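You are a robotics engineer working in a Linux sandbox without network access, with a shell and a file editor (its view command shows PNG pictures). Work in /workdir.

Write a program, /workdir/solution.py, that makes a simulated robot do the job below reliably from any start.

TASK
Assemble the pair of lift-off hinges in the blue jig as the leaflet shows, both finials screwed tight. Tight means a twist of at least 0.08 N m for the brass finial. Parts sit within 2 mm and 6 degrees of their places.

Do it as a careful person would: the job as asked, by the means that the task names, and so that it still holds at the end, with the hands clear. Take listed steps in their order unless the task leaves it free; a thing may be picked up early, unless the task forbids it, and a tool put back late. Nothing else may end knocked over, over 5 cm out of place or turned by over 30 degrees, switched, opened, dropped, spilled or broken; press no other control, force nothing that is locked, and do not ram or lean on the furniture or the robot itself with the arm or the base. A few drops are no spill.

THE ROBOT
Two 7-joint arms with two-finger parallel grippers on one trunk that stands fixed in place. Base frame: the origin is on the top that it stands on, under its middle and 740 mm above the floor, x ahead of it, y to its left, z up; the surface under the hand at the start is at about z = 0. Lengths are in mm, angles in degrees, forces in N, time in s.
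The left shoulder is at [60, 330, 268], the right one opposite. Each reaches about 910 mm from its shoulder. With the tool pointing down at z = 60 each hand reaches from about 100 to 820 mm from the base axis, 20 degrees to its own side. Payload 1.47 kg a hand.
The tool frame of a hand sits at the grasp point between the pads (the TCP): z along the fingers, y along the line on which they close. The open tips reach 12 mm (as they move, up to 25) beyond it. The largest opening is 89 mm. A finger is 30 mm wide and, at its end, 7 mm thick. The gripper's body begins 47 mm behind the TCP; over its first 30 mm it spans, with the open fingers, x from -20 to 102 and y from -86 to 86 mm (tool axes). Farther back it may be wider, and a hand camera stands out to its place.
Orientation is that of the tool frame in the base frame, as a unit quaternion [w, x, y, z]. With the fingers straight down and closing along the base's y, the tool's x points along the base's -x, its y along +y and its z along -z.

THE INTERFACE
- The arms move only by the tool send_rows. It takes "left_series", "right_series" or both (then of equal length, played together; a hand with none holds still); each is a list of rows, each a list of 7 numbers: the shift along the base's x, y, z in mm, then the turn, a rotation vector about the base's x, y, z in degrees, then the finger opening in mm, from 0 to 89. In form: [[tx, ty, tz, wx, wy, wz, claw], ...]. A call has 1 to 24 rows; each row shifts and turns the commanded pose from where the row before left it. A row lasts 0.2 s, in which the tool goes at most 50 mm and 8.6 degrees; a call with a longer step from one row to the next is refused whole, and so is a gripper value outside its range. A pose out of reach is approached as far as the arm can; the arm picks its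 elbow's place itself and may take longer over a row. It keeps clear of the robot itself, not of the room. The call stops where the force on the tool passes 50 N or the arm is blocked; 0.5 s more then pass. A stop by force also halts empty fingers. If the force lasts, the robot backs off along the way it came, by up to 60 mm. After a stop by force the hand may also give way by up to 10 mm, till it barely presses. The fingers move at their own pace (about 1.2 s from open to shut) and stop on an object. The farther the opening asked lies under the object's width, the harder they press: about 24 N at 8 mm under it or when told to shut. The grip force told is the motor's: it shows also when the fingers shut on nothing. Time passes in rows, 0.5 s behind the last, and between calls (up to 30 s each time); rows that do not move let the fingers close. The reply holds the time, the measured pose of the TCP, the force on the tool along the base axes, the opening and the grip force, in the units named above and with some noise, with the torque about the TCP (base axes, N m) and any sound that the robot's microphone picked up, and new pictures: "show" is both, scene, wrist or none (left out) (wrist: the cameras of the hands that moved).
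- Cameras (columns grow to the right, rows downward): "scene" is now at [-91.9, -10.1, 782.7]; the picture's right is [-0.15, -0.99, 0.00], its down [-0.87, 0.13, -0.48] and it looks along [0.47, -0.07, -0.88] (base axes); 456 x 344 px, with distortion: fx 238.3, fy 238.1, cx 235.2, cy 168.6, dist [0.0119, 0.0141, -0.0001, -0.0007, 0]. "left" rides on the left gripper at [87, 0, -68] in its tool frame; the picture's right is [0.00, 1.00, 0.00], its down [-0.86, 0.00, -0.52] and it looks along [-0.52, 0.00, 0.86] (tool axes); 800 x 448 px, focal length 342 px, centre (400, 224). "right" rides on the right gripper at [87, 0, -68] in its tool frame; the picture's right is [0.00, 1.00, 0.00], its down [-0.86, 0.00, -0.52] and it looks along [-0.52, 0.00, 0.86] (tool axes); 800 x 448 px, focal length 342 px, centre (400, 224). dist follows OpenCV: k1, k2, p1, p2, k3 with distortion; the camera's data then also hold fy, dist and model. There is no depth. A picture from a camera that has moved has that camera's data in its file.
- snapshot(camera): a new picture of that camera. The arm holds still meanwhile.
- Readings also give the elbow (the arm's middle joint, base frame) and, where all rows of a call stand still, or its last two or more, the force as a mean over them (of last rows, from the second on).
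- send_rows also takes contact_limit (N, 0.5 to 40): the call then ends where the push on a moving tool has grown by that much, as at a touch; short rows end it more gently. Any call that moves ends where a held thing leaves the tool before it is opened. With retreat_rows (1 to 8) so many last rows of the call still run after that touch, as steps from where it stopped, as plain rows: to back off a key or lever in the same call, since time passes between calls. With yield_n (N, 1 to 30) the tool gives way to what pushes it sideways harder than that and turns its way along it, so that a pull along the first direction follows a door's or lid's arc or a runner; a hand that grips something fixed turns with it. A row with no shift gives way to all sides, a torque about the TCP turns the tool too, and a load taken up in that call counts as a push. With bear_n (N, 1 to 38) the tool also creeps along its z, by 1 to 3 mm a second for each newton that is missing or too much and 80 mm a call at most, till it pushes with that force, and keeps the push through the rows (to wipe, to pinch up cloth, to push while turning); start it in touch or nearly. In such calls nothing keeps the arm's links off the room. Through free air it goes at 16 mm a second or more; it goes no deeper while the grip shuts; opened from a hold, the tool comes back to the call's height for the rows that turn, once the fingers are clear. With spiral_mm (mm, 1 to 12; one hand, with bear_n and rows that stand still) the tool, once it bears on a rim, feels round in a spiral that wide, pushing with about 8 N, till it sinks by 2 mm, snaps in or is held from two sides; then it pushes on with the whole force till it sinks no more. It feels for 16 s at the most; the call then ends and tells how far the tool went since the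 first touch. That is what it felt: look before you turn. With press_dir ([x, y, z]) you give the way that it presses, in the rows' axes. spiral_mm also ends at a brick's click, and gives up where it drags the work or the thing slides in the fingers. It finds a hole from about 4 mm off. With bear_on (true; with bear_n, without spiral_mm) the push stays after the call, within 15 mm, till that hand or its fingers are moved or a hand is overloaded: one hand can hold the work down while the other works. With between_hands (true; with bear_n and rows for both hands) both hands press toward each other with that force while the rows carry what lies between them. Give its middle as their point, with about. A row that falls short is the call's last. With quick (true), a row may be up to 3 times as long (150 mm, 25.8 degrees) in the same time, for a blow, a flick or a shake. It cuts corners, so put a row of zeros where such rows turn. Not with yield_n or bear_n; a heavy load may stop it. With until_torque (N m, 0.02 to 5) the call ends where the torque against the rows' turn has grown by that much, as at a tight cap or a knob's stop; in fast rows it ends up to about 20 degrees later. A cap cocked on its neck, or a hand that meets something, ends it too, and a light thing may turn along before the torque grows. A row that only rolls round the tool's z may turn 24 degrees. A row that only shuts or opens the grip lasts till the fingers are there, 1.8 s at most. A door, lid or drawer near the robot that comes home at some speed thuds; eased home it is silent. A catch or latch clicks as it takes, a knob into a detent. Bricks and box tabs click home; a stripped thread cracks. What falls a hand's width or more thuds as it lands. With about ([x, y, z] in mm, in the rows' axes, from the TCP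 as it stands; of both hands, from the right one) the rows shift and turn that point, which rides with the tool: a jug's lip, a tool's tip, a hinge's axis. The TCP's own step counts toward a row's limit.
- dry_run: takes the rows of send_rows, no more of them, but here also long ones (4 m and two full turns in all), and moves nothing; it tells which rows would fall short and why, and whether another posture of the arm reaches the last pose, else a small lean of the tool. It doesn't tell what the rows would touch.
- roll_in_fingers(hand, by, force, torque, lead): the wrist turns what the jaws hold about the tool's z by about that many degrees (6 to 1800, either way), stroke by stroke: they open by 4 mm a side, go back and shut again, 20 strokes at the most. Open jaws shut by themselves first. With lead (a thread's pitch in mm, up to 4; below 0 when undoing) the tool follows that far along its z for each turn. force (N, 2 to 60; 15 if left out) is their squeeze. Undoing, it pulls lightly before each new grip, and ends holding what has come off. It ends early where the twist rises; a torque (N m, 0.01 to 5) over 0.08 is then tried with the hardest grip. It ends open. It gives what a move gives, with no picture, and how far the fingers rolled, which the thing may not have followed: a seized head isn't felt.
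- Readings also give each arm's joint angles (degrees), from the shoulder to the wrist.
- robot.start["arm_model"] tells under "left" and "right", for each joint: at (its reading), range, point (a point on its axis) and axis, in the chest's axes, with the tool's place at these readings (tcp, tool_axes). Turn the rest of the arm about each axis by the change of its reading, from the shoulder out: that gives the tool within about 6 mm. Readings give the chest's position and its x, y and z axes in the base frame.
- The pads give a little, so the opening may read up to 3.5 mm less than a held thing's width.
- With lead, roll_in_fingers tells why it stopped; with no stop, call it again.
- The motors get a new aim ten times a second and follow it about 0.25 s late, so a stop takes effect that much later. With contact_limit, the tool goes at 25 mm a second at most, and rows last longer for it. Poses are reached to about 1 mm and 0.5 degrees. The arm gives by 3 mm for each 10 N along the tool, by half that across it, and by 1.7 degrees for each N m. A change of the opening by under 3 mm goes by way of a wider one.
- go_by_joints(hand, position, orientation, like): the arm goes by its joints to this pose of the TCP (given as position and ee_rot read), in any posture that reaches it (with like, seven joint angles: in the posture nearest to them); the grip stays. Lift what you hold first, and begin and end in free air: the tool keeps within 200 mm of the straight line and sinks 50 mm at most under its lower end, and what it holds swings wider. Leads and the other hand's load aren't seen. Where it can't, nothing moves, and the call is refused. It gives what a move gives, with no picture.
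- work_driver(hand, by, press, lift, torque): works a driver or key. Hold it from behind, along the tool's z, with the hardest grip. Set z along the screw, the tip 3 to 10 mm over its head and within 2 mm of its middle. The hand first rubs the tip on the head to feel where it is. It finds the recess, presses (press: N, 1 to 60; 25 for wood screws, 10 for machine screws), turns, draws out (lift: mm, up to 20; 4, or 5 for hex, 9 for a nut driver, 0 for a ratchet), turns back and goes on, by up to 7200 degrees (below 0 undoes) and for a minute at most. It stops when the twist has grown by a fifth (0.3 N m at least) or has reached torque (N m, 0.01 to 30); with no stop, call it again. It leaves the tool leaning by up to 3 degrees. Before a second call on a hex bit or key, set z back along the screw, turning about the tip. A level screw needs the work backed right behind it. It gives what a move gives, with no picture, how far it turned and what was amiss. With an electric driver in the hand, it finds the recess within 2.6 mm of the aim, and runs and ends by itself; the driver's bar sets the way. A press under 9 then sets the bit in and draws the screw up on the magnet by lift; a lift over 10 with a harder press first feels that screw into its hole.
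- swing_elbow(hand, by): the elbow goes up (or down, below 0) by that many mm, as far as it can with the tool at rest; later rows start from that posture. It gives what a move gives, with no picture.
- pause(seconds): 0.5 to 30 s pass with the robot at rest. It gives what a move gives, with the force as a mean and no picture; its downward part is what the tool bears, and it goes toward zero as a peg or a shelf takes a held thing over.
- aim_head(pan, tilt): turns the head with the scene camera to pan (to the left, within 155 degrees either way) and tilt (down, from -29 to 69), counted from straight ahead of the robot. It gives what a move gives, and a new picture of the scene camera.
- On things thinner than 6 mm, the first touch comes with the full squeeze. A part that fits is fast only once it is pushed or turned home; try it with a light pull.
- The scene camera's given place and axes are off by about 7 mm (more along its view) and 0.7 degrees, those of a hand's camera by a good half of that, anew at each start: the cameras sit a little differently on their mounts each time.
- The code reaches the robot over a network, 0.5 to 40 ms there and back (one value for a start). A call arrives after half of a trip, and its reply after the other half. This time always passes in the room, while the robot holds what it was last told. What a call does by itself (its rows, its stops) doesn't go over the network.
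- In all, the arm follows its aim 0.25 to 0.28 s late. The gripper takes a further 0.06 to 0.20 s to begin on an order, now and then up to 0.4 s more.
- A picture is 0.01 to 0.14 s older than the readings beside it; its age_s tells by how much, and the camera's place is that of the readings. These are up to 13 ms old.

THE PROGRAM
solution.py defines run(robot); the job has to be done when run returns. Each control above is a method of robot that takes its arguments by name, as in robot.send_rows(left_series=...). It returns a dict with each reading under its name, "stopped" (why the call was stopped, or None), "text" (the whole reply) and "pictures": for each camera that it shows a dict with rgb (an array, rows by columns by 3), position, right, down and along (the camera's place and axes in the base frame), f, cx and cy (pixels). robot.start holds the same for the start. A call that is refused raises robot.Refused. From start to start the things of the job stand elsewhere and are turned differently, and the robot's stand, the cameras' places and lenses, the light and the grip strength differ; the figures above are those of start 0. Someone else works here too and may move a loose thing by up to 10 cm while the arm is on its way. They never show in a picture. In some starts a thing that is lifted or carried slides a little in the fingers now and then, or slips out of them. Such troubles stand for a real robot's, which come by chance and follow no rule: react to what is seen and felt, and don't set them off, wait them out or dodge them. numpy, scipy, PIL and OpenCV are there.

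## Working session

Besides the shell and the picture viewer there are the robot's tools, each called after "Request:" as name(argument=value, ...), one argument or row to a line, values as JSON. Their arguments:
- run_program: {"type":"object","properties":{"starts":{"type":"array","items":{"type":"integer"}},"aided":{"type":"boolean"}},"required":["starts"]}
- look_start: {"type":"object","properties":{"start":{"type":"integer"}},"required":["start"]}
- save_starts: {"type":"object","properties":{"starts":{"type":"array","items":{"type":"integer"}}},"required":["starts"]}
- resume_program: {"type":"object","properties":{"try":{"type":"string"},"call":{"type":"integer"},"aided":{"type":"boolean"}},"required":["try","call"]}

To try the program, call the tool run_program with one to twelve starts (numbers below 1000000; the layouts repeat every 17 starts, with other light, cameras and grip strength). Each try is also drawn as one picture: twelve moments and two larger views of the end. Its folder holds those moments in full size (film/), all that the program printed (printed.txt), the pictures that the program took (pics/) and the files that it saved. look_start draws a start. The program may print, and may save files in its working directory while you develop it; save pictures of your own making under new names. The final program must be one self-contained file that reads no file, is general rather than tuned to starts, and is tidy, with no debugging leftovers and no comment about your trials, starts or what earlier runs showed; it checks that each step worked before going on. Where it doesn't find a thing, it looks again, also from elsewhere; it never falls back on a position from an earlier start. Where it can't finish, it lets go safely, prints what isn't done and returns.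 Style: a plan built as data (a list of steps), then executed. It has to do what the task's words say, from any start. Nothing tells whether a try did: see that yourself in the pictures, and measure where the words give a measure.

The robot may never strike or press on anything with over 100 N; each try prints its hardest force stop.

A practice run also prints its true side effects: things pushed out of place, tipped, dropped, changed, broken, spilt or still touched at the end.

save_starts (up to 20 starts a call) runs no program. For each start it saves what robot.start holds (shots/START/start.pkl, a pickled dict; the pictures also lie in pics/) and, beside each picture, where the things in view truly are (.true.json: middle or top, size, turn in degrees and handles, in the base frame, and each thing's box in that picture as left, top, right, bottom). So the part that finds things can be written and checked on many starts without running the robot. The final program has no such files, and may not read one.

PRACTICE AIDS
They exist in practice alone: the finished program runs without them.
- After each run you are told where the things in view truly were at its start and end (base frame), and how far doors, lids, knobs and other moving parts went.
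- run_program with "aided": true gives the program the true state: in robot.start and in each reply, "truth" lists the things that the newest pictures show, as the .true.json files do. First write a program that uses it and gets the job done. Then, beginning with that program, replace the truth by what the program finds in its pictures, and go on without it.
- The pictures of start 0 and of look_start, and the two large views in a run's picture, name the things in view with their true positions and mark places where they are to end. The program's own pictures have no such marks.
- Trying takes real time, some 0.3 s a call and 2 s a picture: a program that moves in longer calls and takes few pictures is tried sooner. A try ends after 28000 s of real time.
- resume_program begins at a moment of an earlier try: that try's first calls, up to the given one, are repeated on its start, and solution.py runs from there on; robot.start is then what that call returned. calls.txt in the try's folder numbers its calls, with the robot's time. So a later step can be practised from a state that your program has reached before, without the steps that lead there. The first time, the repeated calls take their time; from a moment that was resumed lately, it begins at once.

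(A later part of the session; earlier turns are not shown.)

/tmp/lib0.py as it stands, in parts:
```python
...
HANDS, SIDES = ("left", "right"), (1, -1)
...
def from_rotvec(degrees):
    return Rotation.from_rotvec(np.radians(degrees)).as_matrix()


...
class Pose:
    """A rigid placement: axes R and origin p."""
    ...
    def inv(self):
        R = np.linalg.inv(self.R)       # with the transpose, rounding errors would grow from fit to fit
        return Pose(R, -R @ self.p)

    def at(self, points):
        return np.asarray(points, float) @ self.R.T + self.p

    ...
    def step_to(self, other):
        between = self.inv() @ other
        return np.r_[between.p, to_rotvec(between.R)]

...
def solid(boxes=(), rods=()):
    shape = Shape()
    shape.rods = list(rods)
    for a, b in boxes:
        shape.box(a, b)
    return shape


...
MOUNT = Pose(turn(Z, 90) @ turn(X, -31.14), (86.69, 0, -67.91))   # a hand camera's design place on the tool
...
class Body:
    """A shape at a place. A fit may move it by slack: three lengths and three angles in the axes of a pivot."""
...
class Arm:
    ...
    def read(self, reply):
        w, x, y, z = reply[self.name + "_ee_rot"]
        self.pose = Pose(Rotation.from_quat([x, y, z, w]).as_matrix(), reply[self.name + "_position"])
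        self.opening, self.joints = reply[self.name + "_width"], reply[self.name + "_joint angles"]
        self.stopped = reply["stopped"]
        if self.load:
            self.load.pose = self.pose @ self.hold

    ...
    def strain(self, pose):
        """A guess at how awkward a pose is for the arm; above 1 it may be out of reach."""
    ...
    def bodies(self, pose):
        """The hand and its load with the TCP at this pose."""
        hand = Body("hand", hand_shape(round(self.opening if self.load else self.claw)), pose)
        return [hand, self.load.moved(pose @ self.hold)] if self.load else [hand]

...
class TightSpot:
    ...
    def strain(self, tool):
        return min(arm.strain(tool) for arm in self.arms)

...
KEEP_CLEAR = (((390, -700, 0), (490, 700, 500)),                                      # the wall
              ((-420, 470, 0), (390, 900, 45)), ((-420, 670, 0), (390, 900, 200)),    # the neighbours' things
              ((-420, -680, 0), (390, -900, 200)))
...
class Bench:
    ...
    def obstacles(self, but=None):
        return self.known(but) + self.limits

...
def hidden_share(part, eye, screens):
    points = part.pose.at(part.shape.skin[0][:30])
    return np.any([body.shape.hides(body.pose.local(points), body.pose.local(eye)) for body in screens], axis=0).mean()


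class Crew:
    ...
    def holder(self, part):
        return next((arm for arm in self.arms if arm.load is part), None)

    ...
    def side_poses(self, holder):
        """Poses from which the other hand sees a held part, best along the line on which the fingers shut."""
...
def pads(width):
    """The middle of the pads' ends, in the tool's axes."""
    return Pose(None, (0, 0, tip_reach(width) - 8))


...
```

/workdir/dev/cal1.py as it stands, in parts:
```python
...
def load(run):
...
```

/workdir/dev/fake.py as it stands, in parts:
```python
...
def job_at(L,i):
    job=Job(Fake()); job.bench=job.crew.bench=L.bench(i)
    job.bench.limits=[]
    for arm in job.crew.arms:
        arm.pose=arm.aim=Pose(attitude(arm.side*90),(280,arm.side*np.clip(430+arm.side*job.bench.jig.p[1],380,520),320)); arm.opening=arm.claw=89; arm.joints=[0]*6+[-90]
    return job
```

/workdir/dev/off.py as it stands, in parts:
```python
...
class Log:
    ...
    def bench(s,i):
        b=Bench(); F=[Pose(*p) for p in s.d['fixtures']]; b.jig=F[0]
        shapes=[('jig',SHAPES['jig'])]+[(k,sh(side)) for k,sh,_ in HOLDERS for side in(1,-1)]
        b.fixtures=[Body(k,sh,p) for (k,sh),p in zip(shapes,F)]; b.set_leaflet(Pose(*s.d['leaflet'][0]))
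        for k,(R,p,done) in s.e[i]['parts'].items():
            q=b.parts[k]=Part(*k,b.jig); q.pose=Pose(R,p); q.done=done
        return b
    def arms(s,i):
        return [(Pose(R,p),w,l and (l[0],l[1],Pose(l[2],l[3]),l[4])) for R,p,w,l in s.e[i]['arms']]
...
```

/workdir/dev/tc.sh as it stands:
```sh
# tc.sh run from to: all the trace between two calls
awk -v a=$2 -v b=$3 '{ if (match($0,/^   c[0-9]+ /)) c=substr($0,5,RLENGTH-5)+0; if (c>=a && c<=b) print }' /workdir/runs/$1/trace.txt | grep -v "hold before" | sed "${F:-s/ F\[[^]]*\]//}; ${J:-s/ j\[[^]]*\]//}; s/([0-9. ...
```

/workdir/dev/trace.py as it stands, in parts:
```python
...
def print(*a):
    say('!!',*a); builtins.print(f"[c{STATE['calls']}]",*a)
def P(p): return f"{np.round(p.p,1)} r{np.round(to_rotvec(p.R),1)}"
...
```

View /tmp/m.png

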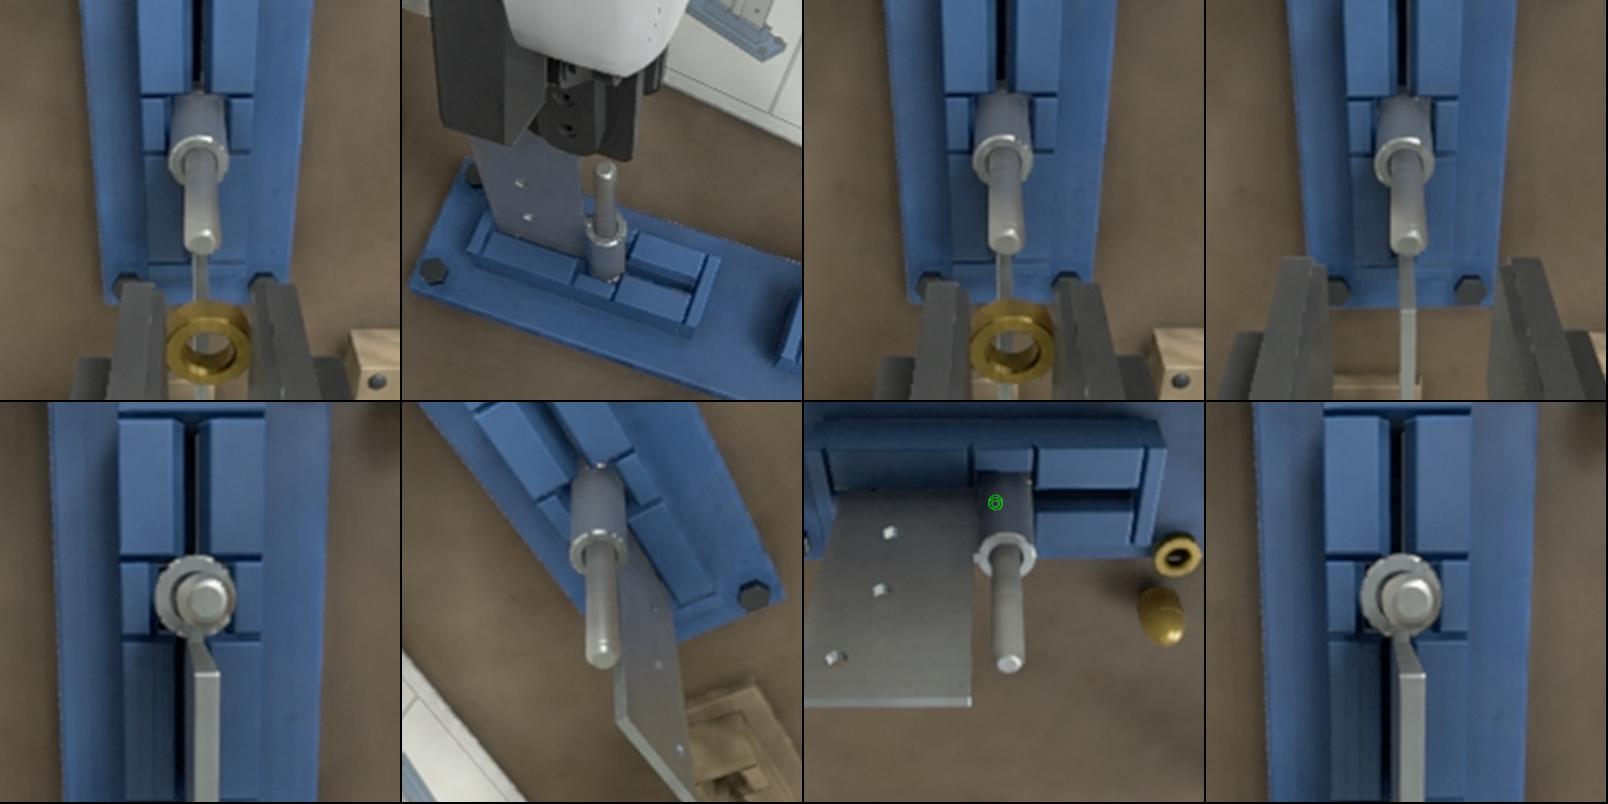

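```bash
cd /workdir; cat src/30_vision.py src/40_search.py
```

```text
# ---------------------------------------------------------------- pictures, and fitting shapes to them

MOUNT = Pose(turn(Z, 90) @ turn(X, -31.14), (86.69, 0, -67.91))   # a hand camera's design place on the tool


class Calibration:
    """What a camera's given pose is off by: on its mount, and as a shift against the arm's own readings."""

    def __init__(self):
        self.mount = np.zeros(6)
        self.shift = np.zeros(3)


class View:
    """One picture with its camera."""

    def __init__(self, picture, calibration, opening=None):
        self.rgb = np.asarray(picture["rgb"])
        axes = np.column_stack([picture["right"], picture["down"], picture["along"]])
        self.given = Pose(Rotation.from_matrix(axes).as_matrix(), picture["position"])
        self.focal = vec(picture["f"], picture.get("fy", picture["f"]))
        self.centre = vec(picture["cx"], picture["cy"]) - 0.5
        self.size = vec(*self.rgb.shape[1::-1])
        self.calibration = calibration
        self.opening = opening

    @property
    def camera(self):
        return self.given.nudged(self.calibration.mount).shifted(self.calibration.shift)

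    @property
    def tool(self):
        """Where the hand that bears the camera stood."""
        return (self.given @ MOUNT.inv()).shifted(self.calibration.shift)

    def features(self):
        """Brightness and two colour differences, in which edges are sought."""
        tone = (self.rgb.astype(np.float32) / 255 + 0.01) ** 0.6
        red, green, blue = tone[..., 0], tone[..., 1], tone[..., 2]
        return np.dstack([cv2.GaussianBlur(tone.mean(axis=2), (0, 0), 0.6),
                          cv2.GaussianBlur(red - blue, (0, 0), 1.0) * 0.6,
                          cv2.GaussianBlur(green - (red + blue) / 2, (0, 0), 1.0) * 0.6])

    def patches(self, level):
        """For each patch of 4 x 4 pixels, the point behind it at this height."""
        return self.on_level(np.stack(np.meshgrid(*(np.arange(1.5, size, 4) for size in self.size)), -1), level)

    def uncovered(self, bodies, level=0.0):
        points = self.patches(level)
        return self.sees(points.reshape(-1, 3), bodies, 0).reshape(points.shape[:2])

    def colours(self):
        """For each colour, how well each pixel fits it, from -1 to 1. The table top serves as white balance."""
        red, green, blue = np.moveaxis(np.log(cv2.GaussianBlur(self.rgb.astype(np.float32), (0, 0), 0.8) + 4), -1, 0)
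        tones, floor = np.dstack([blue - red, green - (red + blue) / 2, green]), self.patches(0)
        table = (np.abs(floor[..., 0] - 275) < 145) & (np.abs(floor[..., 1]) < 600) & self.uncovered([])
        cool, yellow, light = np.moveaxis(tones - np.median(tones[2::4, 2::4][table | ~table.any()], axis=0), -1, 0)
        grey = np.minimum((cool - 0.18) / 0.07, (0.7 - cool) / 0.1)
        warm_or_glaring = np.maximum((-cool - 0.15) / 0.15, (light - 0.7) / 0.2)
        fits = {"steel": np.minimum(grey, (light + 0.5) / 0.2), "paper": np.minimum(grey + 0.5, (light - 0.3) / 0.1),
                "brass": np.minimum((yellow - 0.16) / 0.06, warm_or_glaring), "blue": (cool - 0.8) / 0.15}
        return {name: np.clip(values, -1, 1).astype(np.float16) for name, values in fits.items()}

    def evidence(self, colour, free):
        """The fit to a colour on the free patches, and 0 elsewhere."""
        free = cv2.erode(free.astype(np.uint8), np.ones((3, 3), np.uint8), borderValue=0)
        return self.colours[colour] * cv2.resize(free, self.rgb.shape[1::-1], interpolation=cv2.INTER_NEAREST)

    def pick(self, image, points):
        column, row = np.moveaxis(np.clip(self.project(points) + 0.5, 0, self.size - 1).astype(int), -1, 0)
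        return image[row, column].astype(np.float32)

    def project(self, points):
        q = self.camera.local(points)
        return q[..., :2] / np.maximum(q[..., 2:], 1.0) * self.focal + self.centre

    def rays(self, pixels):
        flat = (np.asarray(pixels, float) - self.centre) / self.focal
        return unit(np.concatenate([flat, np.ones(flat.shape[:-1] + (1,))], -1) @ self.camera.R.T)

    def on_level(self, pixels, z):
        """Where the rays through these pixels meet the height z."""
        rays, eye = self.rays(pixels), self.camera.p
        return eye + rays * ((z - eye[2]) / np.minimum(rays[..., 2:], -0.05))

    def sees(self, points, others=(), margin=6):
        """Which points are in the picture, and hidden neither by the fingers nor by the other bodies."""
        camera, pixels = self.camera, self.project(points)
        seen = (camera.local(points)[:, 2] > 25) & inside(pixels, margin, self.size - margin)
        screens = [(body.shape, body.pose, -0.2) for body in others]
        if self.opening is not None:
            screens.append((hand_shape(round(self.opening), False), self.tool, -0.3))
        for shape, pose, swell in screens:
            if seen.any():
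                seen[seen] = ~shape.hides(pose.local(points[seen]), pose.local(camera.p), swell)
        return seen

    def find_edges(self, pixels, normals, reach):
        """For each pixel, the offset along its normal to the likeliest edge, and that edge's contrast."""
        steps = np.arange(-reach - 1, reach + 1.01, 0.5)
        profile = 0
        for aside in (-1.5, 0, 1.5):
            start = pixels + aside * normals[:, ::-1] * (-1, 1)
            at = (start[:, None] + steps[None, :, None] * normals[:, None]).astype(np.float32)
            profile = profile + cv2.remap(self.features, at[..., 0], at[..., 1], cv2.INTER_CUBIC,
                                          borderMode=cv2.BORDER_REPLICATE) / 3
        slope, steps = np.linalg.norm(profile[:, 2:] - profile[:, :-2], axis=2), steps[1:-1]
        inner = slope[:, 1:-1]
        peaks = (inner > slope[:, :-2]) & (inner >= slope[:, 2:])
        merit = peaks * np.sqrt(inner) * np.exp(-0.5 * (steps[1:-1] / (0.6 * reach)) ** 2)
        best, row = merit.argmax(axis=1) + 1, np.arange(len(pixels))
        before, peak, after = slope[row, best - 1], slope[row, best], slope[row, best + 1]
        found = merit.max(axis=1) > 0
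        offset = steps[best] + 0.25 * (before - after) / np.minimum(before - 2 * peak + after, -1e-9)
        return offset * found, peak * found


FREE = (20, 20, 20, 20, 20, 20)
FLAT = (10, 10, 0.01, 0.01, 0.01, 10)
RESTING = (10, 10, 0.05, 0.01, 0.01, 10)


class Body:
    """A shape at a place. A fit may move it by slack: three lengths and three angles in the axes of a pivot."""

    def __init__(self, kind, shape, pose, slack=FREE, pivot=None):
        self.kind, self.shape, self.pose, self.slack = kind, shape, pose, vec(*slack)
        self.pivot = pose.inv() @ (pivot or pose)
        self.support = 0.0       # the share of its visible outline that the last fit found edges for
        self.cover = 0.0         # how much of its colour the pictures show inside its silhouette
        self.merit = 0.0         # how well edges and colour together bear out its pose

    @property
    def middle(self):
        return self.pose.at(self.shape.middle)

    @property
    def heights(self):
        return self.pose.at(self.shape.probes)[:, 2]

    def gap(self, points):
        return self.shape.distance(self.pose.local(points))

    def moved(self, pose, slack=FREE, pivot=None):
        return Body(self.kind, self.shape, pose, slack, pivot)

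    def room(self, others, enough=15.0):
        """How far it stays from the nearest of the other bodies, up to enough."""
        least = enough
        for other in others:
            if other.gap(self.middle) - norm(np.ptp(self.shape.bounds, axis=0)) / 2 < least:
                for a, b in ((self, other), (other, self)):
                    points, (lo, hi) = (b.pose.inv() @ a.pose).at(a.shape.probes), b.shape.bounds
                    points = points[inside(points, lo - enough, hi + enough)]
                    least = min(least, b.shape.distance(points).min(initial=least))
        return least


def visible_outline(body, view, others, spacing):
    """The points of a body's outline that show in a view, their pixels, and the outline's normals there."""
    camera = view.camera
    points, tangents = body.shape.outline(body.pose.local(camera.p), spacing)
    points, tangents = body.pose.at(points), tangents @ body.pose.R.T
    pixels = view.project(points)
    along = view.project(points + 0.1 * tangents) - pixels
    across_view = np.linalg.norm(along, axis=1) * camera.local(points)[:, 2] > 0.02 * view.focal[0]
    seen = across_view & view.sees(points, [body, *others])
    return points[seen], pixels[seen], unit(along[seen])[:, ::-1] * (1, -1)


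def edge_weight(contrast):
    return (contrast / (contrast + 0.024)) ** 2


def drift(body, view, earlier):
    """How far, in pixels, the edges of a body have gone up or down between two pictures from the same place."""
    _, pixels, normals = visible_outline(body, view, [], 0.7)
    level = np.abs(normals[:, 1]) > 0.6
    if level.sum() < 4:
        return math.inf
    offsets, contrasts = zip(*(picture.find_edges(pixels[level], normals[level], 5) for picture in (view, earlier)))
    contrast = np.min(contrasts, axis=0) + 1e-4
    return np.quantile(np.abs(np.subtract(*offsets)), 0.5, weights=edge_weight(contrast), method="inverted_cdf")


def response(points, gain, pivot):
    """How the edges at these points move for each length and angle in a pivot's axes; gain is that for a shift."""
    return np.c_[gain @ pivot.R, np.radians(np.cross(points - pivot.p, gain) @ pivot.R)]


def fit(bodies, views, reaches=(6, 4, 2, 2), others=(), calibrations=(), spacing=2.0, depth_slack=0.001):
    """Moves the bodies, and corrects the given calibrations, till outlines lie on the pictures' edges.

    With depth_slack, a body may look as large in each view as if it were that much nearer or farther.
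    """
    slack = np.concatenate([body.slack for body in bodies] + [(3, 3, 6, 0.5, 0.5, 0.5)] * len(calibrations)
                           + [[depth_slack] * len(views)])
    size, stiffness = len(slack), 1 / slack ** 2
    starts = [body.pose @ body.pivot for body in bodies]
    for reach in reaches:
        pivots = [body.pose @ body.pivot for body in bodies]
        rows, facts = [np.zeros((0, size))], [np.zeros((0, 4))]
        for (k, view), (i, body) in itertools.product(enumerate(views), enumerate(bodies)):
            screens = [other for other in (*bodies, *others) if other is not body]
            points, pixels, normals = visible_outline(body, view, screens, spacing)
            if len(points) < 4:
                continue
            offset, contrast = view.find_edges(pixels, normals, reach)
            camera, q = view.camera, view.camera.local(points)
            gain = (np.c_[normals, -(normals * q[:, :2]).sum(axis=1) / q[:, 2]] * view.focal[0] / q[:, 2:]) @ camera.R.T
            row = np.zeros((len(points), size))
            row[:, 6 * i:6 * i + 6] = response(points, gain, pivots[i])
            row[:, -1 - k] = gain @ unit(points.mean(axis=0) - camera.p)
            if view.calibration in calibrations:
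                at = 6 * (len(bodies) + calibrations.index(view.calibration))
                row[:, at:at + 6] = -response(points, gain, camera)
            rows.append(row)
            facts.append(np.c_[offset, contrast, np.linalg.norm(gain, axis=1), np.full(len(row), i)])
        rows, (offset, contrast, scale, owner) = np.vstack(rows), np.vstack(facts).T
        moved = np.concatenate([start.step_to(pivot) for start, pivot in zip(starts, pivots)]
                               + [calibration.mount for calibration in calibrations] + [np.zeros(len(views))])
        trust, step = edge_weight(contrast) * (contrast > 0.006), np.zeros(size)
        for softness in np.geomspace(0.6 * reach, 0.2 * reach, 8):
            weight = trust / (1 + ((offset - rows @ step) / softness) ** 2)
            normal = rows.T @ (rows * weight[:, None]) + np.diag(stiffness)
            step = np.linalg.solve(normal, rows.T @ (weight * offset) - stiffness * moved)
        for i, body in enumerate(bodies):
            body.pose = pivots[i].nudged(step[6 * i:6 * i + 6]) @ body.pivot.inv()
        for i, calibration in enumerate(calibrations, len(bodies)):
            calibration.mount = calibration.mount + step[6 * i:6 * i + 6]
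    nearness = np.exp(-0.5 * (offset - rows @ step) ** 2 / (0.5 + (0.22 * scale) ** 2))
    hit = np.clip(contrast / 0.02 - 0.25, 0, 1) * nearness
    for i, body in enumerate(bodies):
        body.support = hit[owner == i].sum() / max((owner == i).sum(), 12)


# ---------------------------------------------------------------- finding things by colour and outline

class Search:
    """Looks for a kind of thing in some views, past the bodies that are already known."""

    def __init__(self, kind, views, known, spot=None):
        self.kind, self.shape = kind, SHAPES[kind]
        self.near = [] if spot is None else [body for body in known if body.gap(spot) < 90]
        if spot is not None:
            views = [view for view in views if view.sees(spot[None])[0]]
            views = sorted(views, key=lambda view: norm(view.camera.p - spot))[:5]
        self.views, self.maps = views, []
        for view in views:
            free = view.uncovered([body for body in known if body.kind not in FIXTURES])
            if self.near:
                free &= view.uncovered([body for body in self.near if body.kind in FIXTURES], spot[2] + 4)
            self.maps.append(view.evidence(COLOURS[kind], free))

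    def spots(self, lo, hi, cell=3.0):
        """The middles of the patches between two corners on whose colour the views agree, largest first."""
        grid = np.stack(np.meshgrid(*(np.arange(a, b + 1, step) for a, b, step in zip(lo, hi, (cell, cell, 2 * cell))),
                                    indexing="ij"), -1)
        votes = [view.pick(image, grid) for view, image in zip(self.views, self.maps)]
        agreed = np.sum(votes, axis=0) / (np.count_nonzero(votes, axis=0) + 0.7 * (len(votes) > 1) + 1e-3)
        plan = (agreed.max(axis=2) > 0.45).astype(np.uint8)
        plan = cv2.morphologyEx(plan, cv2.MORPH_CLOSE, np.ones((3, 3), np.uint8))
        _, labels, stats, _ = cv2.connectedComponentsWithStats(plan)
        least = 0.2 * np.prod(np.sort(np.diff(self.shape.bounds, axis=0)[0])[1:]) / cell ** 2
        weight = np.maximum(agreed - 0.3, 0) ** 2
        return [np.average(grid[labels == i].reshape(-1, 3), axis=0, weights=weight[labels == i].ravel())
                for i in 1 + np.argsort(-stats[1:, cv2.CC_STAT_AREA]) if stats[i, cv2.CC_STAT_AREA] >= least]

    def cover(self, turns, middles):
        """For many poses at once: the colour evidence inside the silhouettes, and their size."""
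        points, areas = self.shape.skin
        points = (points - self.shape.middle) @ turns.transpose(0, 2, 1) + middles[:, None]
        areas = areas @ turns.transpose(0, 2, 1)
        total, size = np.zeros((2, len(turns)))
        for view, image in zip(self.views, self.maps):
            values, sight = view.pick(image, points), (view.camera.p - middles) / 250
            seen = np.maximum(areas @ (sight / (sight ** 2).sum(axis=1, keepdims=True) ** 1.5)[:, :, None], 0)[..., 0]
            total, size = total + (values * seen).sum(axis=1), size + (np.abs(values) * seen).sum(axis=1)
        return total - size * 0.03 * np.maximum(-points[..., 2].min(axis=1), 0), size

    def climb(self, turns, middles, spread, keep=12):
        """Improves the best of these poses by random steps; spread is their first size, in the base's axes."""
        best = np.argsort(-self.cover(turns, middles)[0])[:keep]
        turns, middles = turns[best], middles[best]
        for scale in np.geomspace(1, 0.15, 16):
            steps = RANDOM.normal(size=(len(turns), 24, 6)) * spread * scale
            steps *= RANDOM.random(steps.shape) < 0.45
            steps[:, 0] = 0
            turns = from_rotvec(steps[..., 3:].reshape(-1, 3)) @ np.repeat(turns, 24, axis=0)
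            middles = (middles[:, None] + steps[..., :3]).reshape(-1, 3)
            scores = self.cover(turns, middles)[0].reshape(-1, 24)
            best = (scores.argmax(axis=1) + 24 * np.arange(len(scores)))[np.argsort(-scores.max(axis=1))]
            turns, middles = turns[best], middles[best]
        return [Pose(R, middle - R @ self.shape.middle) for R, middle in zip(turns, middles)]

    def standing(self, middle, reach, yaws, axes):
        """Likely poses of a big thing that stands on the table within reach of middle, turned by up to yaws."""
        offsets = RANDOM.uniform(-1, 1, (1500, 3)) * (*reach, 0)
        turns = from_rotvec(np.outer(RANDOM.uniform(-yaws, yaws, 1500), Z)) @ axes
        return self.climb(turns, middle + offsets, vec(*np.multiply(reach, 0.15), 0, 0, 0, 0.2 * yaws), 5)

    def judge(self, pose, reaches=(4, 2, 2), slack=FREE):
        """The thing fitted to the edges from this pose on, with a merit that is near 1 where it really lies."""
        body = Body(self.kind, self.shape, pose, slack, Pose(None, pose.at(self.shape.middle)))
        fit([body], self.views, reaches, self.near, spacing=1.5)
        (total,), (size,) = self.cover(body.pose.R[None], body.middle[None])
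        body.merit, body.cover = body.support * (3 + total / (size + 0.01)) / 4, max(total, size / 2)
        return body

    def confirm(self, pose, slack):
        """The same for a pose that is expected. Upright steel mirrors what is round it, so its edges alone count."""
        body = self.judge(pose, (7, 4, 2, 2), slack)
        if COLOURS[self.kind] == "steel" and pose.R[2, 2] ** 2 > 0.5:
            body.merit = 0.85 * body.support
        return body

    def level_under(self, points):
        """The height of the table, or of the highest top of a fixture, that is under one of the points."""
        tops = [round(hi[2] + 0.3) for body in self.near if body.kind in FIXTURES for lo, hi in body.shape.boxes
                if inside(body.pose.local(points), (*lo[:2], hi[2] - 4), (*hi[:2], math.inf)).any()]
        return max(tops, default=0)

    def at_rest(self, body):
        """A round part fitted anew as standing, and as lying, squarely on what is under it."""
        for axis in (Z, body.pose.R[:, 2] * (1, 1, 0) + 0.01 * X, -Z)[:2 + (self.kind == "finial")]:
            R = axes_from(axis, X)
            pose = Pose(R, body.middle - R @ self.shape.middle)
            points = pose.at(self.shape.probes)
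            foot = points[points[:, 2] < points[:, 2].min() + 0.5]
            drop = foot[:, 2].min() - self.level_under((foot + foot.mean(axis=0)) / 2)
            if abs(drop) < 5:
                yield self.judge(pose.shifted(-drop * Z), slack=RESTING)

    def part_at(self, spot):
        """The likeliest way in which a part lies at this spot."""
        span, middle = self.shape.length, self.shape.middle
        turns = Rotation.random(1500, RANDOM).as_matrix()
        middles = spot + RANDOM.normal(size=(1500, 3)) * (1 + span / 40)
        poses = self.climb(turns, middles, vec(*[2 + span / 20] * 3, 18, 18, 18))
        flips = [turn(axis, 180) for axis in {"ring": (), "pin": (), "finial": (X,)}.get(self.kind, (X, Y, Z))]
        poses[1:1] = [poses[0] @ Pose(flip, middle - flip @ middle) for flip in flips]
        axes, distinct = [0, 2] if "leaf" in self.kind else [2], []
        for pose in poses:
            if all(max(angle_between(pose.R[:, i], other.R[:, i]) for i in axes) > 25 for other in distinct):
                distinct.append(pose)
        bodies = [self.judge(pose, (3 + span // 12, 3 + span // 30, 3, 2, 2)) for pose in distinct[:6]]
        if self.kind == "finial":
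            bodies = [body for body in bodies if body.pose.R[2, 2] > -0.5] or bodies
        resting = [] if "leaf" in self.kind else [rest for body in bodies for rest in self.at_rest(body)]
        for body in bodies + resting:
            body.merit *= np.clip(1.3 + 0.2 * min(body.room(self.near, 1), body.heights.min()), 0.3, 1)
        return max(bodies + resting, key=lambda body: body.merit * body.cover * (1.15 if body in resting else 1))
```

```bash
cd /workdir; cat > dev/st1.py <<'E'
import re,glob,collections,sys
import numpy as np
S=collections.defaultdict(list)
for f in sorted(glob.glob('/workdir/runs/0[23]*/trace.txt')):
    run=f.split('/')[-2]
    if int(run[:3])<int(sys.argv[1]): continue
    L=open(f).read().split('\n'); kind=None
    for i,l in enumerate(L):
        m=re.match(r"=== (seat|screw) \['(left|right) (.*?)'",l)
        if m: kind=m[3]
        if l.startswith('  short'):
            short=float(l.split()[1]); j=i-1; rows=[]
            while L[j].startswith('   c'):
                m=re.search(r'c(\d+).* e\[(.*?)\] F\[(.*?)\] w([\d.]+)',L[j])
                if m: rows.append((int(m[1]),np.array(m[2].split(),float),np.array(m[3].split(','),float),'TOUCH' in L[j]))
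                j-=1
            rows=rows[::-1]
            S[kind].append((run,short,rows))
for k,v in S.items():
    print(k,len(v))
    for n in (2,3,4):
        F=np.array([r[2][n][2] for r in v if len(r[2])>n and not r[2][n][3]])
        if len(F): print('  step',n,'Fz q',np.quantile(F[:,2],[.5,.9,.97,1]).round(1),'Fxy',np.quantile(np.hypot(F[:,0],F[:,1]),[.5,.9,.97,1]).round(1))
    for run,short,rows in v:
        if k!='finial' and (abs(short)>2.5 or any(r[3] for r in rows[:4]) or any(r[2][2]>3.5 for r in rows[:4])) or k=='finial' and not 1<short<7:
            print('    ',run,'c',rows[0][0],'short',short,[(round(r[1][2],1),r[2][2],'T'*r[3]) for r in rows[2:]].__repr__().replace('np.float64',''))
E
python3 dev/st1.py 24; ls runs | cut -c1-3 | uniq -c | tail -12
```

```text
frame leaf 142
  step 2 Fz q [-1.4 -0.8 -0.2  0.4] Fxy [0.6 1.  1.3 1.6]
  step 3 Fz q [-1.4 -0.5  0.1  3.9] Fxy [0.9 2.3 2.9 3.8]
  step 4 Fz q [-0.1  2.4  3.2  3.7] Fxy [1.1 2.6 3.3 3.8]
     028_start40 c 92 short 18.4 [((-0.2), (-1.1), ''), ((8.4), (-0.1), 'T')]
     028_start40 c 107 short 17.7 [((0.5), (-1.6), ''), ((7.7), (-0.7), 'T')]
     028_start40 c 146 short 17.5 [((-0.2), (-0.5), ''), ((7.5), (-1.2), 'T')]
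     028_start40 c 161 short 17.9 [((0.3), (-1.0), ''), ((7.9), (0.3), 'T')]
     028_start40 c 223 short 13.1 [((0.0), (-1.4), ''), ((3.1), (-2.0), 'T')]
     028_start40 c 238 short 17.8 [((0.0), (-1.4), ''), ((7.8), (-0.5), 'T')]
     028_start40 c 253 short 15.4 [((0.1), (-1.9), ''), ((5.4), (-1.3), 'T')]
     028_start40 c 268 short 15.1 [((-0.1), (-1.5), ''), ((5.1), (-1.0), 'T')]
     028_start40 c 283 short 17.6 [((0.4), (-1.1), ''), ((7.6), (-1.6), 'T')]
     028_start41 c 191 short 22.0 [((1.2), (0.3), ''), ((12.0), (0.8), 'T')]
     029_start40 c 86 short 12.6 [((-1.0), (-2.8), ''), ((2.6), (-0.8), 'T')]
     029_start56 c 61 short 4.0 [((-0.6), (-2.3), ''), ((-0.6), (-2.3), ''), ((4.5), (0.4), 'T')]
     029_start57 c 93 short 18.2 [((-0.2), (-1.9), ''), ((8.2), (-0.4), 'T')]
     029_start57 c 109 short 18.2 [((-0.7), (-2.0), ''), ((8.2), (0.7), 'T')]
     029_start57 c 125 short 18.0 [((0.5), (-1.4), ''), ((8.0), (-1.2), 'T')]
     029_start57 c 141 short 18.1 [((0.2), (-2.5), ''), ((8.1), (-1.7), 'T')]
     029_start57 c 157 short 17.7 [((-0.3), (-2.8), ''), ((7.7), (0.3), 'T')]
     029_start57 c 173 short 17.7 [((-0.5), (-1.8), ''), ((7.7), (-2.2), 'T')]
     029_start57 c 189 short 17.2 [((0.0), (-1.4), ''), ((7.2), (-1.0), 'T')]
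     029_start57 c 204 short 17.9 [((0.1), (-1.9), ''), ((7.9), (-1.6), 'T')]
     029_start57 c 220 short 17.9 [((-0.4), (-1.4), ''), ((7.9), (-1.1), 'T')]
     029_start57 c 235 short 18.1 [((-0.2), (-1.3), ''), ((8.1), (-1.0), 'T')]
     029_start57 c 251 short 17.8 [((0.2), (-1.6), ''), ((7.8), (0.8), 'T')]
     029_start57 c 267 short 17.1 [((0.0), (-0.9), ''), ((7.1), (-1.0), 'T')]
     029_start57 c 283 short 17.9 [((0.7), (-1.2), ''), ((7.9), (-1.2), 'T')]
     029_start57 c 299 short 18.0 [((0.2), (-2.1), ''), ((8.0), (0.3), 'T')]
     029_start58 c 113 short 19.6 [((0.6), (-1.1), ''), ((9.6), (-1.8), 'T')]
     029_start58 c 128 short 20.1 [((-0.4), (-1.1), ''), ((10.1), (-0.2), 'T')]
     029_start58 c 143 short 20.0 [((-0.3), (-2.0), ''), ((10.0), (1.1), 'T')]
     029_start58 c 158 short 20.0 [((-0.1), (-1.8), ''), ((10.0), (0.2), 'T')]
     029_start58 c 173 short 19.9 [((0.1), (-1.3), ''), ((9.9), (-0.5), 'T')]
     029_start58 c 190 short 19.8 [((-0.1), (-1.9), ''), ((9.8), (1.1), 'T')]
     029_start58 c 205 short 19.9 [((0.4), (-0.7), ''), ((9.9), (0.8), 'T')]
     029_start58 c 220 short 19.8 [((0.3), (-1.5), ''), ((9.8), (0.4), 'T')]
     029_start58 c 237 short 20.0 [((-0.6), (-1.6), ''), ((10.0), (1.3), 'T')]
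     029_start58 c 253 short 20.0 [((0.2), (-2.0), ''), ((10.0), (0.5), 'T')]
     029_start58 c 268 short 20.0 [((0.7), (-1.2), ''), ((10.0), (-0.1), 'T')]
     029_start58 c 283 short 20.1 [((-0.0), (-1.2), ''), ((10.1), (0.6), 'T')]
     029_start58 c 298 short 19.9 [((-0.6), (-1.3), ''), ((9.9), (-0.2), 'T')]
     029_start58 c 315 short 19.8 [((0.4), (-0.9), ''), ((9.8), (0.1), 'T')]
     029_start59 c 135 short 6.2 [((0.2), (-1.5), ''), ((0.2), (-0.7), ''), ((6.7), (-0.6), 'T')]
     029_start59 c 168 short 5.7 [((0.4), (-0.3), ''), ((-0.2), (-2.2), ''), ((6.2), (0.5), 'T')]
     030_start67 c 142 short 7.8 [((0.3), (-1.9), ''), ((0.6), (-1.8), ''), ((8.3), (-0.1), 'T')]
     031_start76 c 293 short 11.6 [((0.3), (-0.6), ''), ((1.6), (3.9), ''), ((12.1), (0.7), 'T')]
     031_start76 c 317 short 6.8 [((0.3), (-0.9), ''), ((0.3), (-1.2), ''), ((7.3), (-1.3), 'T')]
pin 101
  step 2 Fz q [-0.3  0.3  0.6  1. ] Fxy [0.6 1.2 1.4 1.6]
  step 3 Fz q [-0.4  0.3  0.6  0.8] Fxy [0.7 1.3 1.5 1.9]
  step 4 Fz q [2.1 3.8 4.8 7.4] Fxy [1.  1.9 2.4 3.8]
     024_start10 c 234 short 35.0 [((-0.5), (-0.6), ''), ((8.0), (1.6), 'T')]
     030_start64 c 192 short 35.1 [((0.6), (-0.4), ''), ((8.1), (1.4), 'T')]
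ring 102
  step 2 Fz q [-0.1  0.7  0.9  1.2] Fxy [0.7 1.1 1.6 1.8]
  step 3 Fz q [0.  0.6 1.  6.6] Fxy [0.6 1.  1.1 1.5]
  step 4 Fz q [ 1.8  4.8  5.7 12.1] Fxy [0.9 1.6 2.  2.2]
     029_start41 c 249 short 43.7 [((-0.7), (0.7), ''), ((10.7), (1.1), 'T')]
     030_start63 c 199 short 40.6 [((0.2), (0.9), ''), ((7.6), (0.3), 'T')]
     031_start73 c 239 short 5.7 [((0.3), (0.9), ''), ((3.7), (6.6), ''), ((6.2), (12.1), '')]
     031_start73 c 398 short 10.8 [((-0.2), (-1.6), ''), ((-0.8), (-0.7), ''), ((11.3), (-2.5), 'T')]
     031_start73 c 477 short 7.5 [((0.4), (-0.1), ''), ((-0.0), (-0.7), ''), ((8.0), (0.0), 'T')]
door leaf 92
  step 2 Fz q [0.1 0.8 1.  3.8] Fxy [0.5 1.2 1.6 1.8]
  step 3 Fz q [0.  0.7 1.  1.1] Fxy [0.6 1.1 1.6 2.1]
  step 4 Fz q [2.2 4.6 5.8 7.3] Fxy [1.1 2.8 3.5 4.1]
     030_start60 c 291 short 20.5 [((-0.7), (0.2), ''), ((0.6), (0.2), ''), ((21.0), (0.3), 'T')]
     031_start75 c 301 short 21.6 [((3.2), (3.8), ''), ((0.0), (0.2), ''), ((22.1), (0.8), 'T')]
finial 88
  step 2 Fz q [-0.4  0.2  0.6  0.9] Fxy [0.7 1.2 1.4 1.8]
      1 020
      4 021
      6 022
      4 023
      4 024
      1 025
      1 026
      4 027
     12 028
     12 029
     12 030
     12 031
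```

```bash
cd /workdir; cat > dev/st2.py <<'E'
import re,glob,collections,sys
sys.path.insert(0,'/workdir/dev')
from off import *
def pose(l):
    m=re.search(r'\[(.*?)\] r\[(.*?)\]',l); return Pose(from_rotvec(np.array(m[2].split(),float)),np.array(m[1].split(),float))
out=collections.defaultdict(list)
for f in sorted(glob.glob('/workdir/runs/0[23]*/trace.txt')):
    run=f.split('/')[-2]
    if int(run[:3])<int(sys.argv[1]): continue
    L=open(f).read().split('\n')
    for i,l in enumerate(L):
        if l.startswith('  drift') and float(l.split()[-1])>0.8:
            kind=' '.join(l.split()[1:-3])
            j=next((j for j in range(i,len(L)) if L[j].startswith('  hold after')),None)
            if j is None: continue
            a,b=pose(L[j-1]),pose(L[j])
            s=pads(16).step_to(b@a.inv()@pads(16))
            sv=[x for x in L[i:j] if x.startswith('  side view')]
            sh=next((x.split()[1] for x in L[j:j+25] if x.startswith('  short')),None)
            lean=re.search(r' l(\d+) ',[x for x in L[i:j] if re.match(r'   c\d+ [lr] t',x)][-1])[1] if sv else None
            out[kind].append(f"{run} drift {l.split()[-1]} {l.split()[-3]} x {s[0]:.1f} z {s[2]:.1f} tilt {s[4]:.1f} lean {lean} sup {L[j].split('sup')[1].split()[0]} short {sh} {sv and sv[0][12:-7]}")
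for k,v in out.items():
    print(k); print('\n'.join('  '+x for x in v))
E
python3 dev/st2.py 27 | awk '{k=$1; if(n[k]++<4) print}'
```

```text
finial
  027_start0 drift 0.84 57 x -0.5 z 0.1 tilt -3.3 lean 0 sup 0.72 short 4.5 58 from [  38. -227.   99.]
  027_start13 drift 0.81 71 x 0.6 z -0.4 tilt -1.2 lean 0 sup 0.78 short 4.8 72 from [ 36. 224.  96.]
  028_start37 drift 0.88 63 x -0.2 z -0.4 tilt -2.4 lean 0 sup 0.64 short 4.7 64 from [ 45. 235.  94.]
  028_start39 drift 2.27 92 x 0.9 z 0.7 tilt -1.6 lean 0 sup 0.76 short 5.7 93 from [ 71. 212. 129.]
  029_start56 drift 0.85 64 x 1.5 z -1.6 tilt -2.5 lean 0 sup 0.74 short 6.5 65 from [ 71. 204. 124.]
  030_start64 drift 0.83 85 x -0.3 z -0.0 tilt -2.0 lean 0 sup 0.81 short 5.1 86 from [ 35. 227.  96.]
  031_start75 drift 2.41 71 x 0.6 z 1.9 tilt -2.9 lean 0 sup 0.71 short 5.1 72 from [  44. -234.   99.]
  031_start76 drift 1.68 115 x 0.4 z 1.1 tilt -2.9 lean 0 sup 0.82 short 4.8 116 from [ -39. -230.   90.]
  031_start79 drift 1.57 57 x 2.0 z -0.8 tilt -3.3 lean 0 sup 0.72 short 6.6 58 from [-198.  -93.  103.]
frame leaf
  027_start10 drift 2.81 36 x -0.3 z 5.0 tilt -2.3 lean 0 sup 0.71 short 0.9 37 from [181. 129. 103.]
  028_start41 drift 2.33 44 x 1.1 z 3.8 tilt -2.2 lean 0 sup 0.80 short 22.0 45 from [-171.   27.  165.]
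  028_start43 drift 2.51 27 x 0.2 z 5.2 tilt -3.2 lean 1 sup 0.82 short 0.1 28 from [-155.   87.  178.]
  028_start45 drift 0.83 19 x -0.2 z 0.2 tilt 0.3 lean 0 sup 0.79 short -0.1 20 from [-158.   34.  190.]
  029_start40 drift 4.42 78 x -0.0 z 0.0 tilt 0.0 lean 0 sup 0.00 short None 79 from [-176.  -28.  176.]
  029_start40 drift 3.26 84 x -0.0 z 0.0 tilt 0.0 lean 0 sup 0.00 short None 85 from [-175.  -30.  173.]
  029_start40 drift 3.19 87 x -0.0 z 0.0 tilt 0.0 lean 0 sup 0.00 short None 88 from [-179.  -27.  174.]
  029_start54 drift 2.68 19 x -0.7 z 5.1 tilt -1.9 lean 0 sup 0.79 short 0.1 20 from [ 197. -134.  100.]
  029_start55 drift 1.63 19 x 10.5 z -21.7 tilt 1.1 lean 0 sup 0.50 short None 20 from [-175.   31.  177.]
  030_start65 drift 3.03 15 x 0.7 z 4.0 tilt -2.6 lean 0 sup 0.76 short 1.0 16 from [ 129. -169.  124.]
  030_start67 drift 1.93 27 x 1.2 z 3.0 tilt -4.5 lean 0 sup 0.60 short 7.8 28 from [191. 127. 103.]
  031_start74 drift 2.02 43 x -1.1 z 6.0 tilt -2.7 lean 0 sup 0.73 short 1.2 44 from [ 104. -132.  119.]
  031_start76 drift 1.46 66 x 0.8 z 6.6 tilt -3.0 lean 0 sup 0.54 short 11.6 67 from [-225.  -55.  101.]
pin
  027_start10 drift 1.66 46 x -3.3 z -0.6 tilt -0.0 lean 0 sup 0.80 short 0.2 47 from [186. 129. 107.]
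  028_start37 drift 1.08 27 x 3.6 z -0.3 tilt -0.8 lean 0 sup 0.77 short 0.3 28 from [ 191. -130.  105.]
  028_start41 drift 1.47 61 x 0.5 z -1.4 tilt -0.3 lean 0 sup 0.81 short 0.4 62 from [-226.   80.   98.]
  028_start50 drift 1.31 27 x -2.4 z 0.1 tilt 0.1 lean 0 sup 0.82 short -0.4 28 from [-154.  -94.  179.]
  029_start41 drift 0.94 27 x 3.2 z -0.8 tilt 0.3 lean 12 sup 0.78 short 0.1 28 from [-169.   29.  170.]
  029_start41 drift 1.00 33 x 0.4 z -0.9 tilt -0.3 lean 0 sup 0.77 short 0.5 34 from [-228.   80.   97.]
  029_start59 drift 1.78 38 x -0.7 z 5.0 tilt -0.7 lean 0 sup 0.82 short 0.4 39 from [-223.  -81.   94.]
  030_start41 drift 0.93 27 x 1.8 z -1.1 tilt 0.1 lean 12 sup 0.79 short 0.7 28 from [-169.   29.  170.]
  030_start63 drift 1.19 27 x 1.9 z -0.4 tilt 0.3 lean 12 sup 0.78 short 0.1 28 from [ 166. -111.  142.]
  030_start63 drift 1.33 33 x -4.2 z -1.2 tilt 0.9 lean 0 sup 0.70 short 0.5 34 from [183. 128. 106.]
  030_start65 drift 1.52 29 x 2.4 z 8.4 tilt -0.1 lean 12 sup 0.79 short 1.9 30 from [ 77. 133. 192.]
  031_start70 drift 1.23 39 x 1.8 z -1.1 tilt -0.5 lean 12 sup 0.77 short 0.8 40 from [170. 113. 144.]
  031_start74 drift 1.43 57 x 1.2 z -0.6 tilt -0.0 lean 12 sup 0.79 short 0.8 58 from [-177.  -35.  178.]
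  031_start76 drift 1.51 76 x -0.7 z -0.8 tilt -0.2 lean 0 sup 0.84 short 0.4 77 from [-219.  -79.   90.]
  031_start77 drift 0.86 35 x -1.5 z -0.2 tilt 0.6 lean 0 sup 0.82 short -0.2 36 from [-154.  -92.  178.]
ring
  027_start10 drift 0.92 61 x 0.4 z -0.4 tilt -0.4 lean 0 sup 0.84 short 0.5 62 from [ 39. 221.  93.]
  028_start41 drift 0.90 67 x -0.5 z 0.3 tilt 3.0 lean 11 sup 0.76 short 0.3 68 from [ -16. -217.  104.]
  029_start53 drift 2.79 63 x -0.9 z 2.6 tilt 1.8 lean 0 sup 0.71 short -0.2 64 from [  69. -204.  126.]
  029_start59 drift 1.16 52 x 1.2 z 1.4 tilt 2.5 lean 11 sup 0.74 short 0.8 53 from [-18. 218. 103.]
  030_start64 drift 0.97 50 x 0.2 z -0.5 tilt 2.4 lean 12 sup 0.72 short 0.8 51 from [131. 186. 102.]
  031_start73 drift 2.61 45 x -1.3 z 3.7 tilt -2.7 lean 0 sup 0.80 short 5.7 46 from [-118.  -47.  170.]
  031_start73 drift 2.65 100 x 0.6 z 1.9 tilt -4.2 lean 12 sup 0.69 short 7.5 101 from [ 12. 170. 125.]
door leaf
  029_start59 drift 2.18 63 x 0.4 z 0.4 tilt -1.6 lean 0 sup 0.79 short 0.6 64 from [-212.   55.  103.]
  029_start59 drift 1.23 74 x 0.4 z 1.5 tilt -2.6 lean 1 sup 0.78 short 0.4 75 from [-237.    4.   96.]
  030_start64 drift 1.03 70 x -0.1 z 1.4 tilt -3.4 lean 1 sup 0.73 short 0.7 71 from [160.  90. 100.]
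  031_start74 drift 1.74 85 x 0.0 z 3.6 tilt -4.5 lean 0 sup 0.76 short 0.5 86 from [ 182. -126.  107.]
```

```bash
cd /workdir; cat dev/fake.py; cat > /tmp/a.py <<'E'
import sys; sys.path.insert(0,'/workdir/dev')
from fake import *
L=Log('031_start73'); job=job_at(L,45); c=job.crew; holder=c.arms[0]; arm=c.arms[1]; arm.claw=89
part=holder.load
screens=[holder.hand]
for k,pose in enumerate(itertools.islice(c.side_poses(holder),12)):
    eye=pose.at(MOUNT.p); print((eye-part.middle).round(), 'hidden',round(hidden_share(part,eye,screens),2),'strain',round(arm.strain(pose),2))
E
python3 /tmp/a.py; sh dev/tc.sh 031_start73 229 233
```

```text
from off import *
class Fake:
    Refused=ValueError
    def __init__(s):
        s.start=pickle.load(open('/workdir/shots/0/start.pkl','rb'))
    def dry_run(s,**k): return dict(text='every row is in reach')
def job_at(L,i):
    job=Job(Fake()); job.bench=job.crew.bench=L.bench(i)
    job.bench.limits=[]
    for arm in job.crew.arms:
        arm.pose=arm.aim=Pose(attitude(arm.side*90),(280,arm.side*np.clip(430+arm.side*job.bench.jig.p[1],380,520),320)); arm.opening=arm.claw=89; arm.joints=[0]*6+[-90]
    return job
c229 l n11 p[329.5 -3.1 154.6] y90 l0 e[-0.1 1.3 0.1] w15.7 
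c230 view 45
drift ring 45 44 2.61
- side view
c232 r n16 p[201.2 -50.7 190.6] y160 l45 e[ 1.4 -1. -0.6] w89.1 
c233 view 46Traceback (most recent call last):
  File "/tmp/a.py", line 6, in <module>
    for k,pose in enumerate(itertools.islice(c.side_poses(holder),12)):
                                             ~~~~~~~~~~~~^^^^^^^^
  File "/tmp/lib0.py", line 1431, in side_poses
    screens = [holder.hand, *(body for body in self.bench.known(part) if body.gap(part.middle) < 120)]
              ^^^^^^^^^^^^^^^^^^^^^^^^^^^^^^^^^^^^^^^^^^^^^^^^^^^^^^^^^^^^^^^^^^^^^^^^^^^^^^^^^^^^^^^^
  File "/tmp/lib0.py", line 1431, in <genexpr>
    screens = [holder.hand, *(body for body in self.bench.known(part) if body.gap(part.middle) < 120)]
                                                                                  ^^^^^^^^^^^
AttributeError: 'NoneType' object has no attribute 'middle'
```

```bash
cd /workdir; cat >> dev/fake.py <<'E'
def holding(L,i,name):
    "the job as at view i, the named arm where it was and with its load"
    job=job_at(L,i); b=job.bench; b.limits=[Body("limit",solid([z]),Pose(None,b.jig.p)) for z in KEEP_CLEAR]
    k=HANDS.index(name); arm=job.crew.arms[k]; pose,w,l=L.arms(i)[k]
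    arm.pose=arm.aim=pose; arm.opening=w; arm.claw=0
    if l: arm.load=b.parts[l[0],l[1]]; arm.hold=l[2]; arm.use=l[3]; arm.load.pose=pose@arm.hold
    return job,arm
E
cat > /tmp/a.py <<'E'
import sys; sys.path.insert(0,'/workdir/dev')
from fake import *
L=Log('031_start73'); job,holder=holding(L,45,'left'); c=job.crew; arm=c.arms[1]
part=holder.load
screens=[holder.hand]
for k,pose in enumerate(itertools.islice(c.side_poses(holder),12)):
    eye=pose.at(MOUNT.p); print((eye-part.middle).round(), 'hidden',round(hidden_share(part,eye,screens),2),'strain',round(arm.strain(pose),2))
print(P(job.bench.leaflet[0].pose),P(job.bench.jig))
room=c.room; c.room=lambda *a:99
for k,pose in enumerate(itertools.islice(c.side_poses(holder),25)):
    eye=pose.at(MOUNT.p); h=arm.bodies(pose)[0]
    print((eye-part.middle).round(), 'hidden',round(hidden_share(part,eye,screens),2),'strain',round(arm.strain(pose),2),[(o.kind,round(h.room([o],18))) for o in [*job.bench.obstacles(),holder.hand] if h.room([o],18)<18])
E
python3 /tmp/a.py
```

```text
[-46. 125. 163.] hidden 0.3 strain 0.45
[-60. 168. 175.] hidden 0.3 strain 0.49
[-60. 149. 191.] hidden 0.3 strain 0.86
[-86. 101. 163.] hidden 0.6 strain 0.27
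[-118.  140.  104.] hidden 0.6 strain 0.44
[-114.  137.  175.] hidden 0.6 strain 0.25
[-144.  162.  124.] hidden 0.67 strain 0.44
[-108.  120.  191.] hidden 0.7 strain 0.27
[-62. 108. 169.] hidden 0.5 strain 1.14
[-159.  162.  105.] hidden 0.77 strain 0.45
[-150.  126.   77.] hidden 0.9 strain 0.5
[-95.  80. 169.] hidden 0.9 strain 0.42
[431.1 -50.    6.9] r[ 2.2 29.5 -8.4] [329.7 -70.   -0. ] r[0.  0.  0.1]
[-46. 143. 147.] hidden 0.23 strain 0.25 [('hand', 0)]
[ -6. 164. 131.] hidden 0.0 strain 0.87 [('hand', -15)]
[-62. 152. 131.] hidden 0.3 strain 0.25 [('hand', -20)]
[  6. 150. 147.] hidden 0.0 strain 1.0 [('hand', 5)]
[-46. 125. 163.] hidden 0.3 strain 0.45 []
[-29. 167. 125.] hidden 0.13 strain 1.06 [('hand', -7)]
[-60. 168. 175.] hidden 0.3 strain 0.49 []
[-76. 177. 159.] hidden 0.33 strain 0.48 [('hand', -1)]
[-63. 172. 104.] hidden 0.3 strain 0.73 [('robot', -41)]
[-76. 177.  85.] hidden 0.33 strain 0.71 [('robot', 0), ('hand', 4)]
[-85. 147. 125.] hidden 0.5 strain 0.39 [('hand', -4)]
[ -34. -193.   77.] hidden 0.1 strain 0.7 [('hand', -16)]
[-92. 119. 147.] hidden 0.6 strain 0.25 [('hand', 6)]
[  11. -192.   85.] hidden 0.0 strain 0.99 [('hand', -13)]
[-65. 157. 123.] hidden 0.3 strain 1.1 [('robot', -37)]
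[-60. 149. 191.] hidden 0.3 strain 0.86 []
[-86. 101. 163.] hidden 0.6 strain 0.27 []
[  34. -193.   77.] hidden 0.2 strain 0.56 [('hand', -16)]
[ -40. -227.   97.] hidden 0.1 strain 0.66 [('hand', 17)]
[-118.  140.  104.] hidden 0.6 strain 0.44 []
[-114.  137.  175.] hidden 0.6 strain 0.25 []
[-110.  122.  131.] hidden 0.7 strain 0.25 [('hand', -24)]
[  40. -227.   97.] hidden 0.2 strain 0.54 [('hand', 16)]
[  55. -184.   85.] hidden 0.33 strain 0.45 [('hand', -13)]
[-80. 202. 124.] hidden 0.3 strain 1.17 [('robot', -41)]
```

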